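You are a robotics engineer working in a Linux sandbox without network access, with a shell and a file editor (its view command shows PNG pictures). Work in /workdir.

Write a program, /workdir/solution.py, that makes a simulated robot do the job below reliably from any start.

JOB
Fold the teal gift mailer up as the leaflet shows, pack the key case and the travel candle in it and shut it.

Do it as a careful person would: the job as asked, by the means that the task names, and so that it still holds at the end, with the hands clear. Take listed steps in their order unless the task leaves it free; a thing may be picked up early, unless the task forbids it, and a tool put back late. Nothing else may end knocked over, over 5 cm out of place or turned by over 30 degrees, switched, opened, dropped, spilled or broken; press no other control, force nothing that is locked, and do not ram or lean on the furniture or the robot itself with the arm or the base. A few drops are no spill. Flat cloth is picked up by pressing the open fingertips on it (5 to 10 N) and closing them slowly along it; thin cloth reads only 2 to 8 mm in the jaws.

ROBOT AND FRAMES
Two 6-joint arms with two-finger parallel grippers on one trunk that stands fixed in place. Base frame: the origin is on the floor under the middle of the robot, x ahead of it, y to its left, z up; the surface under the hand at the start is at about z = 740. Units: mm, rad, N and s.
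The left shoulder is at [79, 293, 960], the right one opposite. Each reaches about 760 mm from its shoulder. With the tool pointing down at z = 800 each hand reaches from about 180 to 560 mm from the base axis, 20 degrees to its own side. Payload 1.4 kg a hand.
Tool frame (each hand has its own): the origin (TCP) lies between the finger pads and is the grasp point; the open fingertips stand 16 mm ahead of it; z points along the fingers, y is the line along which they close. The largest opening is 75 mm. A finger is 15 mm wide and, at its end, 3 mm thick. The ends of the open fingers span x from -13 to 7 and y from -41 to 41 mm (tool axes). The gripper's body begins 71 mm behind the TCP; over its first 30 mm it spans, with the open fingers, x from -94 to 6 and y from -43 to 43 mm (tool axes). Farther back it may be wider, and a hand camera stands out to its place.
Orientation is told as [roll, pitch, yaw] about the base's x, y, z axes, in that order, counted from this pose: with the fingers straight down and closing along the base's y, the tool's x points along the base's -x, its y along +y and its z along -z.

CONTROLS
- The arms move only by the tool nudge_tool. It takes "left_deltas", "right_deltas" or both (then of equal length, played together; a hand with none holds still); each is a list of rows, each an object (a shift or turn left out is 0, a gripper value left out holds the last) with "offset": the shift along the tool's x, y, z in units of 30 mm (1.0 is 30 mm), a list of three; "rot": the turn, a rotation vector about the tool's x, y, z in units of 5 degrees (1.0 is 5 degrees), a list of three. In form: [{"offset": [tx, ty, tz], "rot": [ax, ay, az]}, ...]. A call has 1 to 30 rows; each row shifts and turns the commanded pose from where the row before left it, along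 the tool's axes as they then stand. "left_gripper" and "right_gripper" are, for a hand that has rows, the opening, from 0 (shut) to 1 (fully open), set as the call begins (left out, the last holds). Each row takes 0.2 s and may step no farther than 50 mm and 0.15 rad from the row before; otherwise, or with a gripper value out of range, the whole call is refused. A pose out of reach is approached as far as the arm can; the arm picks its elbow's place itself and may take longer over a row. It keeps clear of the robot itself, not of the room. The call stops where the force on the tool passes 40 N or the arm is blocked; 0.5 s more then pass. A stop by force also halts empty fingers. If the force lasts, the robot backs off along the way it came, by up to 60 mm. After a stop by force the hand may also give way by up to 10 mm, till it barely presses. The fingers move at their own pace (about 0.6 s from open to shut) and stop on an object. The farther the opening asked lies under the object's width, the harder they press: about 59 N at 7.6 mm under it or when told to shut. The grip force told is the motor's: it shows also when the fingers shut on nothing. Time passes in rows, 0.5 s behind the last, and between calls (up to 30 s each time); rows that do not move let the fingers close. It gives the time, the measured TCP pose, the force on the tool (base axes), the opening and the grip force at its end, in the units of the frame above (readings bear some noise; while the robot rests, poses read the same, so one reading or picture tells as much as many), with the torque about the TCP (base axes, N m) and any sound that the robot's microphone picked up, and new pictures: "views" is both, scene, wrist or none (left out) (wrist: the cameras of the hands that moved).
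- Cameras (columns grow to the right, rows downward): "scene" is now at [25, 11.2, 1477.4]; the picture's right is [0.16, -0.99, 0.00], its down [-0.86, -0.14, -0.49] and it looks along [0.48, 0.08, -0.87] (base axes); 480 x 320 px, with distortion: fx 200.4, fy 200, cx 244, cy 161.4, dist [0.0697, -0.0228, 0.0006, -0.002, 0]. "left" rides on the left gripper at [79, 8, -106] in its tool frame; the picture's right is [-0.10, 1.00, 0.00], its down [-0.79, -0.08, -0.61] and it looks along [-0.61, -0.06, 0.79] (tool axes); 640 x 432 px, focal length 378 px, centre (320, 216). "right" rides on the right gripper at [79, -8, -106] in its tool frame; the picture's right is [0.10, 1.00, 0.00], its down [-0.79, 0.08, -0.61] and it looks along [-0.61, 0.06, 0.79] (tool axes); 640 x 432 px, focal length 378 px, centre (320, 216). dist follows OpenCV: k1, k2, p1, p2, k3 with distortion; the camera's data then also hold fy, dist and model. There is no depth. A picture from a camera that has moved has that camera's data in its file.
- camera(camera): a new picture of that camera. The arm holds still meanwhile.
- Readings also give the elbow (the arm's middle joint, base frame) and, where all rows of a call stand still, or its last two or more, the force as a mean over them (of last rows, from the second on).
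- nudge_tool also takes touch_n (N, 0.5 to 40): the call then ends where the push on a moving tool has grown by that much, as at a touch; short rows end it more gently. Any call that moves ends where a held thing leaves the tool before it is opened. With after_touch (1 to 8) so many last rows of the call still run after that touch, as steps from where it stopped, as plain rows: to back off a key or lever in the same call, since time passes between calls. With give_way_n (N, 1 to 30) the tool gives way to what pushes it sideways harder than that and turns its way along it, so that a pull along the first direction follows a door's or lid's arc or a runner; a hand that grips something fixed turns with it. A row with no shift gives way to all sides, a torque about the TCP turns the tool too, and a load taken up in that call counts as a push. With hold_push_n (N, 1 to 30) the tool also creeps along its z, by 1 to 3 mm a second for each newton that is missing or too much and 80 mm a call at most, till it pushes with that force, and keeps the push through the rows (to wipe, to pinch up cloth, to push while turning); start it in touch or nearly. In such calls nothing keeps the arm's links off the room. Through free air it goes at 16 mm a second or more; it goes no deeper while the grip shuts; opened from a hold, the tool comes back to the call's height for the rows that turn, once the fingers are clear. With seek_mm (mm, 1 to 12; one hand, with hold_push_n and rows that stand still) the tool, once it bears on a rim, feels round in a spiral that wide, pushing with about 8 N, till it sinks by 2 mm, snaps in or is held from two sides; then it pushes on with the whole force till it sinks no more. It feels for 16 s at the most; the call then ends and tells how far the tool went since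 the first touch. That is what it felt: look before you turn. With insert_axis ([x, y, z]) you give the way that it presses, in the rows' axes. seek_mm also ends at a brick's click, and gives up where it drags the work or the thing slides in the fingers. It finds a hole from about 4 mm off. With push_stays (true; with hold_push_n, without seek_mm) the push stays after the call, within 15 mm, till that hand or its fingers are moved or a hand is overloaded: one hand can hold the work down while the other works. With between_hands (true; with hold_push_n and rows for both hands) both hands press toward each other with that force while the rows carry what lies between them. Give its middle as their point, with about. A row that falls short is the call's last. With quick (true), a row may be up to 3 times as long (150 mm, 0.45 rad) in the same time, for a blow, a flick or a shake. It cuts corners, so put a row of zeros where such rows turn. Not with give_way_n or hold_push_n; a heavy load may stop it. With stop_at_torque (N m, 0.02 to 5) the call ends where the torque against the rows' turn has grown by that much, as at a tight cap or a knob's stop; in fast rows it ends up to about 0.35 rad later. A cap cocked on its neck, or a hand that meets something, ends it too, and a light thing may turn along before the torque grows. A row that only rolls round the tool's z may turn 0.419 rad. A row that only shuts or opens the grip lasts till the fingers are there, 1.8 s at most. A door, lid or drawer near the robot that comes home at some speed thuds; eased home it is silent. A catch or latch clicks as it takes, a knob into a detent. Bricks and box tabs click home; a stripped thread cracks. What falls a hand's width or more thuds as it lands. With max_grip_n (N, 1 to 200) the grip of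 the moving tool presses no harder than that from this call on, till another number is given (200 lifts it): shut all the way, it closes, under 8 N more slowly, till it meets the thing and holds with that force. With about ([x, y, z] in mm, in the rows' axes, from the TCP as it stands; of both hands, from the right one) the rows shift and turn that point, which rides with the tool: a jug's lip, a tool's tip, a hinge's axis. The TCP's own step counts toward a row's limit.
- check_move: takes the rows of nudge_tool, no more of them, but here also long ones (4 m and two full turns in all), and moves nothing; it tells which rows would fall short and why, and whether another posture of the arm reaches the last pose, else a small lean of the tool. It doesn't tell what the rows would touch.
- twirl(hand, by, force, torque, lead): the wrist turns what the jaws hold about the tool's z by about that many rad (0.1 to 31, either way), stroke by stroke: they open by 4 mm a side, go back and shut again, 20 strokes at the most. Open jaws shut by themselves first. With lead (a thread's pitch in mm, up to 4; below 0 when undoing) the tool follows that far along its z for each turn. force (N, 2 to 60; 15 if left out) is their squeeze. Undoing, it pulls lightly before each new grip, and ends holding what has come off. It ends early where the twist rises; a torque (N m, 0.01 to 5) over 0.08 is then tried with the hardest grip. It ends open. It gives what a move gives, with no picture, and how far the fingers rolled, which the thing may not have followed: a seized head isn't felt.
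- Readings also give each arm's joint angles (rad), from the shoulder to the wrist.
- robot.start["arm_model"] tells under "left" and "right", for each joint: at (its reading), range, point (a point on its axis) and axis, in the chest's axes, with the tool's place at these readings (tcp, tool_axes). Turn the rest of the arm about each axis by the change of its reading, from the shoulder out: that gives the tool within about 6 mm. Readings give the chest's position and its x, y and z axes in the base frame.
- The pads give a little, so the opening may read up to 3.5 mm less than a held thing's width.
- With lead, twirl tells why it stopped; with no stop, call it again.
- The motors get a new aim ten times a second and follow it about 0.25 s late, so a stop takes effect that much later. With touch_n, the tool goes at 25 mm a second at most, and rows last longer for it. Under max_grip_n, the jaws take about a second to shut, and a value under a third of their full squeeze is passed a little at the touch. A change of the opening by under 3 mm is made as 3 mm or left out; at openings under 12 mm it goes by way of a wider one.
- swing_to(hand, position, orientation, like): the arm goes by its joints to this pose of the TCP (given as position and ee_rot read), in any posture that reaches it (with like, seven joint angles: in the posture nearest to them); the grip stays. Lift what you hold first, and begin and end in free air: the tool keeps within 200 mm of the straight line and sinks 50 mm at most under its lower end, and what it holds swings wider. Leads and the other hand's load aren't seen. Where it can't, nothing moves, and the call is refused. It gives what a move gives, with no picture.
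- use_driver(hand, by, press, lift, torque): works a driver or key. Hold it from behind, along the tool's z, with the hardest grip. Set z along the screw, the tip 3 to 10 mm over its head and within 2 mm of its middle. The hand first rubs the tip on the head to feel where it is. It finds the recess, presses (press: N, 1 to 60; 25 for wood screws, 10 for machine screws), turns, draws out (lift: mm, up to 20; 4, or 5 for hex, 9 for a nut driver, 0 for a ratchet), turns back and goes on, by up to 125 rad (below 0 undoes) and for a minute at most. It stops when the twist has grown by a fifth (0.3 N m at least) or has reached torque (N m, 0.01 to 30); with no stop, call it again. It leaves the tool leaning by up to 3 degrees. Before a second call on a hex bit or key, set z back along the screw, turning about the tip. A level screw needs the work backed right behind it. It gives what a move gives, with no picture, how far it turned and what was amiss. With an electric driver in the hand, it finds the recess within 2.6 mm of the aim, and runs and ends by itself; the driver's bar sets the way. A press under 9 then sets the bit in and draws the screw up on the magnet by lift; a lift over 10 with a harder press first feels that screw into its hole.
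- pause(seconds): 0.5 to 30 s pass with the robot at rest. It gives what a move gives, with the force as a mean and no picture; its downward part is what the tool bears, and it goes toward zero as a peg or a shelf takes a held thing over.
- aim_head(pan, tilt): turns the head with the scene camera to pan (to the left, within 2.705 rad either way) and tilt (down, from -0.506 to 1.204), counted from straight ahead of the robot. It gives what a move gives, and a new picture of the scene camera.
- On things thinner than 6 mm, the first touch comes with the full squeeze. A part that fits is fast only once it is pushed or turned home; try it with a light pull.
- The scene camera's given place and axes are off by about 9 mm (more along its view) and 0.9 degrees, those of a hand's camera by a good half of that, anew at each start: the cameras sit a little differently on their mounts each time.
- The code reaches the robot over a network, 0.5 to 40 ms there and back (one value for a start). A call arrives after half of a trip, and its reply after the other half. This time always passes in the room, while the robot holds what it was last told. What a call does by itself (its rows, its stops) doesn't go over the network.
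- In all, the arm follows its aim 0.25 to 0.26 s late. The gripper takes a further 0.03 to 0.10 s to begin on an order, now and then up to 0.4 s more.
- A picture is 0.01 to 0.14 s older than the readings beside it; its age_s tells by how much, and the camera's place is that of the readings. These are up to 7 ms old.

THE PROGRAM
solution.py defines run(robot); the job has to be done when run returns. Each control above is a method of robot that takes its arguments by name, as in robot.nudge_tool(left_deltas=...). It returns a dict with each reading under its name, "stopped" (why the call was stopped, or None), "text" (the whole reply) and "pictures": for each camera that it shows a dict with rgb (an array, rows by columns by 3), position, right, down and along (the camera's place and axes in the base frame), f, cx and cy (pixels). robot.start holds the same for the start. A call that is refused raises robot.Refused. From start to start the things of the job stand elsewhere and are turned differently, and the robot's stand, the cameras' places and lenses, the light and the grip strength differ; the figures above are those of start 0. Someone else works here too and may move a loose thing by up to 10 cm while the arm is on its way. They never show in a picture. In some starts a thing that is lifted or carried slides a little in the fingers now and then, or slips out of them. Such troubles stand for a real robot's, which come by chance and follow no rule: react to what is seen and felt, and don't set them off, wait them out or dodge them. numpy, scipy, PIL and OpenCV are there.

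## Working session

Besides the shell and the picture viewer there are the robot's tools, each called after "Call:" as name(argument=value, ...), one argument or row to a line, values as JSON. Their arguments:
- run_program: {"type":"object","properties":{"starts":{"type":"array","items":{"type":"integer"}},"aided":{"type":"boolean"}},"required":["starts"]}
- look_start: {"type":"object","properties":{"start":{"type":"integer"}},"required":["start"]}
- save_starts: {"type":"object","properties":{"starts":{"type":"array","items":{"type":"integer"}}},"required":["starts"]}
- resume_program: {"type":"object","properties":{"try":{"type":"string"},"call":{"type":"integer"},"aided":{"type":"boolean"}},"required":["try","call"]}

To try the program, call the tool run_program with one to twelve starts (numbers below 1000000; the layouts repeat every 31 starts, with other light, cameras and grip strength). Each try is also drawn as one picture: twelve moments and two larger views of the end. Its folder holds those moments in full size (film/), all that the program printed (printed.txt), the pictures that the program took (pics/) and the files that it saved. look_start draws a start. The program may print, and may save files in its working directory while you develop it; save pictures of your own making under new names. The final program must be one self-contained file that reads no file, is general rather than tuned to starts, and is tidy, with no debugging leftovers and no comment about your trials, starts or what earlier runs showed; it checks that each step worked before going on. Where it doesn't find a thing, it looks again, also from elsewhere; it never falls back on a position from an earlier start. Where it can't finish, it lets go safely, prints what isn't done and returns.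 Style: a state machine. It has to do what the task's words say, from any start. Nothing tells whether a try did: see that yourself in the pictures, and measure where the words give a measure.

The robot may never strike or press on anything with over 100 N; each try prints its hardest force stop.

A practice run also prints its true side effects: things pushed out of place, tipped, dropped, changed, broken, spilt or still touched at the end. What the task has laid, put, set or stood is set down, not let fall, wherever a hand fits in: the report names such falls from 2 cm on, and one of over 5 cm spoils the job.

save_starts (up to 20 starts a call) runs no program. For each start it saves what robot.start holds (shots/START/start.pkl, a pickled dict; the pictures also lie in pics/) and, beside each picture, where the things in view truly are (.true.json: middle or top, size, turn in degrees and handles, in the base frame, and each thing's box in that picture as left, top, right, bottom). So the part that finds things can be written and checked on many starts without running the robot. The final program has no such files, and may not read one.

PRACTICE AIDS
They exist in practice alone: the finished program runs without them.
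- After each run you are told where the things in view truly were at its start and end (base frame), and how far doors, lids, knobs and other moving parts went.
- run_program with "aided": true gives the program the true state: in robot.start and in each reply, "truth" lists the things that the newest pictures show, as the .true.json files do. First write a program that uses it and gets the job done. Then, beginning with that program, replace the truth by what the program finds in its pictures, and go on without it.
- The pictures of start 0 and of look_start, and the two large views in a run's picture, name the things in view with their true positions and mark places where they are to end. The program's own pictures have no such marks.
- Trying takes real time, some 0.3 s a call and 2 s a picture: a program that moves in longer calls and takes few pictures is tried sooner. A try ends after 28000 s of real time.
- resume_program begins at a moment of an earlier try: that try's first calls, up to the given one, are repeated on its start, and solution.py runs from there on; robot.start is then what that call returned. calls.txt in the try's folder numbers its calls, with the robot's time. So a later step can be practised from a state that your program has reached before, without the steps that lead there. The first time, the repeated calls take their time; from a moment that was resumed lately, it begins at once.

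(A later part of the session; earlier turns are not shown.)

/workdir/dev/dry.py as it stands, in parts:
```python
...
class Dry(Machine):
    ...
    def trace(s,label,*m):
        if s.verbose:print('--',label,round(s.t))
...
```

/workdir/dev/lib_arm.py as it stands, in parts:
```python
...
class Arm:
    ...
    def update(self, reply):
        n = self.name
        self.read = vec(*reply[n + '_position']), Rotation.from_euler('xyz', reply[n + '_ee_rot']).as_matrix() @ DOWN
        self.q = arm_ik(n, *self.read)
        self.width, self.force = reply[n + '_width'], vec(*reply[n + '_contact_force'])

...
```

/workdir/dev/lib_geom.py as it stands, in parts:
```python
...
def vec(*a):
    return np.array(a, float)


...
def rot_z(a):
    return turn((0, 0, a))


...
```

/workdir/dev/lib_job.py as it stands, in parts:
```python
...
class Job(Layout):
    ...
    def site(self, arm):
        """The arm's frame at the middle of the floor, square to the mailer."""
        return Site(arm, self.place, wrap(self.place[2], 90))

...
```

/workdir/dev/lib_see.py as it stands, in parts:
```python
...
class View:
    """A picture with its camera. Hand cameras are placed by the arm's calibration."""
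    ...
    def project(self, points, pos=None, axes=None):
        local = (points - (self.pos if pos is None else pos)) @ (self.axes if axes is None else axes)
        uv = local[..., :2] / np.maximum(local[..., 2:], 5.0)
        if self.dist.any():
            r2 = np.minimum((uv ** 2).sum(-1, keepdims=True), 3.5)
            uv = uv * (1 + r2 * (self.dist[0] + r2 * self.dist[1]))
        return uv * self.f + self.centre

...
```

```bash
cd /workdir
cat > /tmp/a4.py <<'E'
exec(open('/workdir/dev/dry.py').read())
ims=[]
for s in (12,13,15,16,17,18):
    L,P=pickle.load(open(f'/workdir/runs/073_start{s}/log.pkl','rb'))
    T=open(f'/workdir/runs/073_start{s}/trace.txt').read().split('\n');k=[i for i,t in enumerate(T) if 'profile' in t][0];n=int(T[k].split()[0])
    print(s,T[k-2][:70],'\n  ',T[k-1][:70],'\n  ',T[k][:100])
    p=[p for p in P if p['n']==n][0];e=L[p['log']]
    j=Dry(e['job']['place']);a=j.right;a.__dict__.update(e['arms']['right']);v=View(p,a);site=j.site(a)
    im=(255*(p['rgb']/255.)**0.7).astype('uint8')[...,::-1].copy()
    for u in(-35,35):
        for z in range(30,131,10):
            uv=v.project(site.origin+site.axes@vec(u,-80,z));cv2.circle(im,tuple(int(x) for x in uv),1,(0,0,255) if z!=60 else(0,255,255),-1)
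    ims.append(im[::-1,::-1][60:330,130:530])
cv2.imwrite('/workdir/v/a.png',np.vstack([np.hstack(ims[:3]),np.hstack(ims[3:])]))
E
python3 /tmp/a4.py
```

```text
12 341 646s pressed [-31.2  13.   57.3] fr=89 ba=91 li=91 tu=88 tL=81 iL= 
   344 651s fit [400.5 -20.8 -90.4] 0.95 105 tR=80 | 
   346 655s profile [np.float64(62.0), np.float64(62.5)] fr=89 li=91 tL=81 iL=99 oR=90 tR=80 iR=99 | [4
13 325 624s pressed [-31.1  13.9  56.4] fr=89 ba=91 li=92 tu=88 tL=80 iL= 
   328 630s fit [404.7 -22.3 -89.4] 0.94 101  | 
   330 634s profile [np.float64(61.5), np.float64(62.0)] fr=89 li=92 tL=80 iL=99 oR=90 tR=79 iR=100 | [
15 333 653s pressed [-21.4   9.1  64.4] fr=91 ba=91 li=86 tu=50 tL=81 iL= 
   336 659s fit [418.7 -17.3 -87.9] 0.91 123  | 
   338 663s profile [np.float64(125.5), np.float64(74.5)] fr=91 li=49 tu=51 tL=81 oR=90 tR=79 wR=96 | [
16 326 631s pressed [-16.1   7.2  67.5] fr=90 ba=91 li=82 tu=97 oL=90 tL= 
   329 636s fit [406.6 -18.  -89.6] 0.95 144  | [412. -18. -90.]  
   331 640s profile [np.float64(71.5), np.float64(63.0)] fr=90 ba=91 li=82 tu=97 oL=90 tL=80 iL=99 wL=9
17 334 646s pressed [-17.    7.6  67. ] fr=90 ba=91 li=82 tu=97 oL=90 tL= 
   337 652s fit [405.3 -18.  -89.6] 0.96 117  | 
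   339 656s profile [np.float64(72.0), np.float64(63.5)] fr=90 li=82 tu=97 oL=90 tL=81 iL=98 wL=94 oR=9
18 324 637s pressed [-32.4  13.1  57.1] fr=89 ba=91 li=92 tu=88 tL=81 iL= 
   327 643s fit [404.3 -21.6 -90.3] 0.97 103 tR=80 | 
   329 647s profile [np.float64(63.0), np.float64(63.0)] fr=89 li=92 tL=81 iL=98 oR=90 tR=80 iR=99 | [4
```

View /workdir/v/a.png

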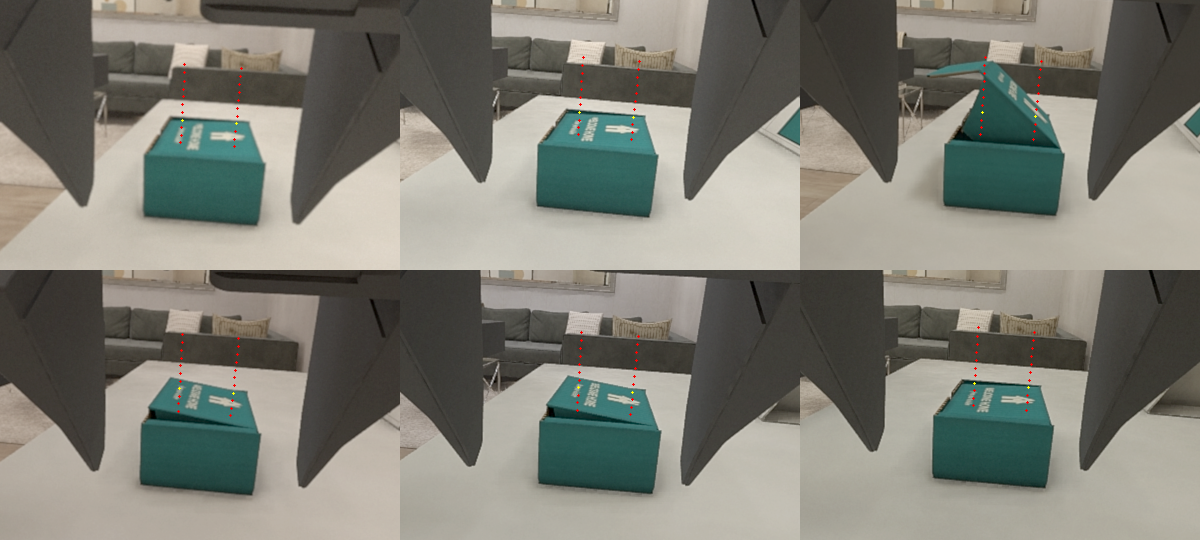

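```bash
cd /workdir; for s in 12 15 16 17; do echo "## $s"; grep -E "free.*tu=|== [0-9]* shut|over tuck|down [0-9]|beak|tuck let|s shut|pressed" runs/073_start$s/trace.txt | head -17 | sed -E 's/ (fe|be|o|t|i|w)[LR]=[0-9]*//g; s/ (ba)=(8[89]|9[01])//g; s/^[0-9]* [0-9]*s //; s/  +/ /g' | cut -c1-130; done
```

```text
## 12
free fr=90 tu=56 | [474.7 92.7 -89.3] 
== 324 shut
over tuck [ 14. 10.2 201.2] fr=90 tu=56 | [404.3 -16.3 -89.3] 
down 0.00 56.00 [ 19.1 11. 185. ] [ 19.1 183.5] fr=90 tu=56 | [404.3 -16.3 -89.3] 
down 1.00 75 [ 13.8 11.1 171.8] [ 11.3 171. ] fr=90 li=5 tu=66 | [404.3 -16.3 -89.3] 
down 2.00 92 [ 6.7 11.6 160.6] [ 8. 158.5] fr=90 li=8 tu=84 | [404.3 -16.3 -89.3] 
down 2.00 108 [ 3.8 12.2 148.6] [ 10. 147.6] fr=90 li=9 tu=102 | [404.3 -16.3 -89.3] 
beak 4.00 116 [ 38.6 12.6 139.8] [ 47.1 142. ] 38.20 fr=90 li=12 tu=111 | [404.3 -16.3 -89.3] 
beak 14.00 116 [ 27.2 13.1 135.7] [ 32.9 140. ] 38.20 fr=90 li=15 tu=116 | [404.3 -16.3 -89.3] 
beak 24.00 116 [ 14.1 13.3 130.6] [ 19.4 135.5] 38.40 fr=90 li=25 tu=116 | [404.3 -16.3 -89.3] 
beak 34.00 116 [ 1.7 13.4 123.1] [ 6.8 128.8] 38.40 fr=90 li=36 tu=116 | [404. -16.3 -89.3] 
beak 44.00 116 [-10.4 13.4 110.6] [ -4.5 120. ] 38.40 fr=90 li=48 tu=114 | [404. -16.3 -89.3] 
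beak 54.00 116 [-19.7 13.6 97.6] [-14. 109.4] 38.40 fr=90 li=60 tu=112 | [404.7 -16.3 -89.3] 
beak 64.00 116 [-24.3 12.5 91.9] [-21.5 97.3] 38.20 fr=90 li=65 tu=113 | [406.3 -15.7 -89.3] 
tuck let go [-24.4 13.4 92.1] fr=90 li=66 tu=105 | [405.7 -16. -88.9] 
shut [-29. 11.1 59. ] fr=89 li=91 tu=88 | [405.7 -16. -88.9] 
pressed [-31.2 13. 57.3] fr=89 li=91 tu=88 | [405.7 -16. -88.9] 
## 15
free fr=90 tu=54 | [466.7 90.7 -89.7] 1
== 315 shut
over tuck [ 13.9 10.7 201. ] fr=90 tu=54 | [399.3 -15. -88.9] 
down 0.00 56.00 [ 19.9 10.1 185.3] [ 19.1 183.5] fr=90 tu=55 | [399.3 -15. -88.9] 
down 1.00 75 [ 14.8 10.9 175.9] [ 11.3 171. ] fr=90 li=4 tu=63 | [399.3 -15. -88.9] 
down 2.00 92 [ 11.2 11.6 163.2] [ 8. 158.5] fr=90 li=8 tu=76 | [399.3 -15. -88.9] 
down 2.00 108 [ 9. 11.8 154.1] [ 10. 147.6] fr=90 li=10 tu=95 | [399.3 -15. -88.9] 
beak 4.00 116 [ 42.9 12.7 146. ] [ 47.1 142. ] 38.10 fr=90 li=12 tu=107 | [399.3 -15. -88.9] 
beak 14.00 116 [ 27.4 12.4 141.3] [ 32.9 140. ] 38.10 fr=90 li=23 tu=110 | [399.3 -15. -88.9] 
beak 24.00 116 [ 6.5 12.9 127.4] [ 19.4 135.5] 38.10 fr=90 li=39 tu=107 | [399.3 -15. -88.9] 
beak 34.00 116 [ -2.2 12.5 118.5] [ 6.8 128.8] 38.10 fr=90 li=43 tu=103 | [405.7 -14. -87.9] 
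beak 44.00 116 [-11.4 13. 104.3] [ -4.5 120. ] 38.40 fr=90 li=56 tu=100 | [408.7 -13.7 -87.5] 
beak 54.00 116 [-18.5 12.8 93.7] [-14. 109.4] 38.40 fr=90 li=64 tu=96 | [411.3 -13.7 -87.1] 
beak 64.00 116 [-23.5 11.7 84. ] [-21.5 97.3] 38.40 fr=91 li=72 tu=90 | [416.3 -13. -86.8] 
tuck let go [-25.9 12.9 90.5] fr=91 li=70 tu=63 | [415.7 -14. -86.8] 
shut [-22.5 6.8 67. ] fr=91 li=85 tu=56 | [415.7 -14. -86.8] 
pressed [-21.4 9.1 64.4] fr=91 li=86 tu=50 | [415.7 -14. -86.8] 
## 16
free fr=90 tu=55 | [474.6 89.5 -90.3] 
== 308 shut
over tuck [ 16.5 10. 204.8] fr=90 tu=55 | [407.3 -18. -89.9] 
down 0.00 56.00 [ 21.5 9.1 183.8] [ 19.1 183.5] fr=90 tu=55 | [407.3 -18. -89.9] 
down 1.00 75 [ 17.4 9.8 177.9] [ 11.3 171. ] fr=90 li=3 tu=61 | [407.3 -18. -89.9] 
down 2.00 92 [ 13.2 10.8 164.6] [ 8. 158.5] fr=90 li=8 tu=74 | [407.3 -18. -89.9] 
down 2.00 108 [ 12.4 10.1 157.6] [ 10. 147.6] fr=90 li=9 tu=88 | [407.3 -18. -89.9] 
beak 4.00 116 [ 41.2 9.8 143.4] [ 47.1 142. ] 38.20 fr=90 li=7 tu=109 | [407.3 -18. -89.9] 
beak 14.00 116 [ 31.7 10.8 142.1] [ 32.9 140. ] 38.20 fr=90 li=12 tu=112 | [407.3 -18. -89.9] 
beak 24.00 116 [ 18.8 10.2 137.9] [ 19.4 135.5] 38.20 fr=90 li=20 tu=114 | [407.3 -18. -89.9] 
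beak 34.00 116 [ 6. 10. 130.8] [ 6.8 128.8] 38.20 fr=90 li=30 tu=114 | [407.3 -18. -89.9] 
beak 44.00 116 [ -6.1 9. 115.7] [ -4.5 120. ] 38.60 fr=90 li=43 tu=115 | [409.3 -17. -89.9] 
beak 54.00 116 [-14.9 8.8 103.1] [-14. 109.4] 38.40 fr=90 li=55 tu=114 | [410.7 -17. -90.1] 
beak 64.00 116 [-22.9 10.1 89.3] [-21.5 97.3] 35.50 fr=90 li=67 tu=112 | [411.7 -17. -90.1] 
tuck let go [-24.7 11.3 94.5] fr=90 li=65 tu=105 | [411.6 -18. -89.8] 
shut [-19.1 5. 70. ] fr=90 li=82 tu=97 | [411.6 -18. -89.8] 
pressed [-16.1 7.2 67.5] fr=90 li=82 tu=97 | [411.6 -18. -89.8] 
## 17
free fr=90 tu=53 | [477.6 89.7 -89.6] 
== 316 shut
over tuck [ 14.4 10.1 202. ] fr=90 tu=53 | [404.4 -16. -89. ] 
down 0.00 56.00 [ 20.1 10.6 185.5] [ 19.1 183.5] fr=90 tu=54 | [404.4 -16. -89. ] 
down 1.00 75 [ 13. 11.6 173.7] [ 11.3 171. ] fr=90 li=5 tu=66 | [404.4 -16. -89. ] 
down 2.00 92 [ 7.3 11.6 161.2] [ 8. 158.5] fr=90 li=8 tu=83 | [404.4 -16. -89. ] 
down 2.00 108 [ 6.5 11.9 150.8] [ 10. 147.6] fr=90 li=9 tu=99 | [404.4 -16. -89. ] 
beak 4.00 116 [ 41.2 13. 141.8] [ 47.1 142. ] 38.00 fr=90 li=12 tu=108 | [404.4 -16. -89. ] 
beak 14.00 116 [ 28.2 12.6 138.6] [ 32.9 140. ] 38.20 fr=90 li=15 tu=112 | [404.4 -16. -89. ] 
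beak 24.00 116 [ 16.2 12. 133.3] [ 19.4 135.5] 38.20 fr=90 li=24 tu=113 | [404.4 -16. -89. ] 
beak 34.00 116 [ 3.2 12.2 124.6] [ 6.8 128.8] 38.40 fr=90 li=34 tu=113 | [404.4 -16. -89. ] 
beak 44.00 116 [ -9.5 11.8 109.3] [ -4.5 120. ] 38.40 fr=90 li=49 tu=110 | [406.4 -16. -89. ] 
beak 54.00 116 [-18.6 12. 94.1] [-14. 109.4] 38.40 fr=90 li=62 tu=108 | [407.4 -16. -89. ] 
beak 64.00 116 [-21.7 10.8 89.8] [-21.5 97.3] 38.00 fr=90 li=66 tu=109 | [409.7 -15. -88.9] 
tuck let go [-24.1 12.5 91.6] fr=90 li=66 tu=105 | [408.2 -16.8 -88.8] 
shut [-19. 6.2 69.5] fr=90 li=82 tu=97 | [408.2 -16.8 -88.8] 
pressed [-17. 7.6 67. ] fr=90 li=82 tu=97 | [408.2 -16.8 -88.8] 
```

```bash
cd /workdir
cat > /tmp/a5.py <<'E'
exec(open('/workdir/dev/dry.py').read())
for s in (12,15,16,17,4):
    L,P=pickle.load(open(f'/workdir/runs/073_start{s}/log.pkl','rb'))
    T=open(f'/workdir/runs/073_start{s}/trace.txt').read().split('\n');lab={}
    for t in T:
        w=t.split()
        if w and w[0]=='==':lab[int(w[1])]=w[2]
        elif len(w)>2 and w[0].isdigit() and w[2] in('down','packed','gripped'):lab[int(w[0])]=w[2]
    n0=min(n for n,l in lab.items() if l=='pack');last={};out=[];box=None
    for e in L:
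        tr={t['name']:t for t in e['reply'].get('truth') or []};box=tr.get('teal gift mailer',box)
        for k in('travel candle','key case'):
            if k in tr and e['n']>n0:
                d=(vec(*tr[k]['centre'])-box['centre'])@rot_z(box['yaw']+90)
                if abs(d[1])<80 and d[2]<14 and (k not in last or np.abs(d-last[k])[:2].max()>2.2):
                    last[k]=d;out.append(f"{e['n']}({lab[max(n for n in lab if n<=e['n'])]}) {k[0]} {d[0]:.0f},{d[1]:.0f}")
    print(s,'; '.join(out))
    print('   ',[t.split('|')[0].split('fr=')[0][9:60] for t in T if any(k in t for k in(' down [','gripped','close look')) and t.split()[0].isdigit() and int(t.split()[0])>n0])
E
python3 /tmp/a5.py
```

```text
12 242(down) t -12,-31; 264(down) k -3,30
    ['close look travel candle right 0.00 30 [ 399.9 -391', 'gripped [ 400.2 -392.6  744.8] 48.00 ', 'down [-10.8  33.7   7. ] 48.00 ', 'close look key case left 0.00 30 [412.8 376.5   0. ', 'gripped [406.7 374.6 748.6] 43.20 ', 'down [-4.8 30.3 11.2] 43.20 ']
15 234(down) t -12,-32; 255(down) k -4,32; 310(tuck_flap) k -4,29; 329(down) k -6,31; 331(down) t -15,-31; 349(down) k -9,32
    ['close look travel candle right 0.00 30 [ 401.1 -388', 'gripped [ 404.5 -388.3  746.8] 48.00 ', 'down [-5.8 33.1  8.4] 48.00 ', 'close look key case left -6.00 30 [381.  381.   -7.', 'gripped [371.  383.1 745.5] 43.80 ', 'down [-8.3 31.4  8.1] 43.80 ']
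16 224(down) t -17,-31; 248(down) k -12,34; 324(down) t -19,-30; 337(shut) k -10,34; 359(shut) k -9,36
    ['close look travel candle right 0.00 30 [ 404.1 -389', 'gripped [ 408.3 -389.3  746.2] 48.30 ', 'down [-9.5 31.1  8.6] 48.30 ', 'close look key case left -33.00 30 [453.9 384.6 -36', 'gripped [447.5 387.6 746.5] 43.50 ', 'down [-9.9 32.3 11.6] 43.50 ']
17 232(down) t -12,-29; 256(down) k -10,35; 258(packed) k -9,32; 329(down) t -15,-29
    ['close look travel candle right 0.00 30 [ 396.3 -387', 'gripped [ 398.  -386.1  746.2] 48.30 ', 'down [-6.5 29.1 14.9] 47.70 ', 'close look key case left -84.00 30 [426.3 386.1 -85', 'gripped [424.7 390.7 746.6] 43.50 ', 'down [-11.4  34.2   7. ] 43.50 ']
4 252(down) t -12,-30; 276(down) k -7,31; 302(right_wing) t -28,-30; 302(right_wing) k -13,29; 304(right_wing) t -25,-31
    ['close look travel candle right 40.00 30 [ 307.5 -34', 'gripped [ 307.  -340.7  746.8] 47.80 ', 'down [-7.  28.7 11.3] 47.80 ', 'close look key case left 0.00 30 [402.3 370.5   0. ', 'gripped [394.5 370.8 745.3] 43.60 ', 'down [-9.2 32.3  7.4] 43.60 ']
```

```bash
cd /workdir; ls dev; wc -l dev/*.py; cat dev/mk.sh dev/x.py
```

```text
dbg.py
dry.py
lay.py
lib_arm.py
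lib_fit.py
lib_geom.py
lib_job.py
lib_open.py
lib_run.py
lib_see.py
mk.sh
old
show.py
x.py
zoom.py
    68 dev/dbg.py
    89 dev/dry.py
    20 dev/lay.py
   305 dev/lib_arm.py
   162 dev/lib_fit.py
   196 dev/lib_geom.py
   448 dev/lib_job.py
   279 dev/lib_open.py
   234 dev/lib_run.py
   168 dev/lib_see.py
    16 dev/show.py
     2 dev/x.py
    10 dev/zoom.py
  1997 total
#!/bin/bash
# mk.sh exp.py : library + debug + experiment -> solution.py
cd /workdir; cat dev/lib_geom.py dev/lib_see.py dev/lib_fit.py dev/lib_arm.py dev/lib_open.py dev/lib_job.py $(ls dev/lib_run.py 2>/dev/null) dev/dbg.py $1 > solution.py; python3 -m py_compile solution.py
def experiment(j):
    j.run()
```

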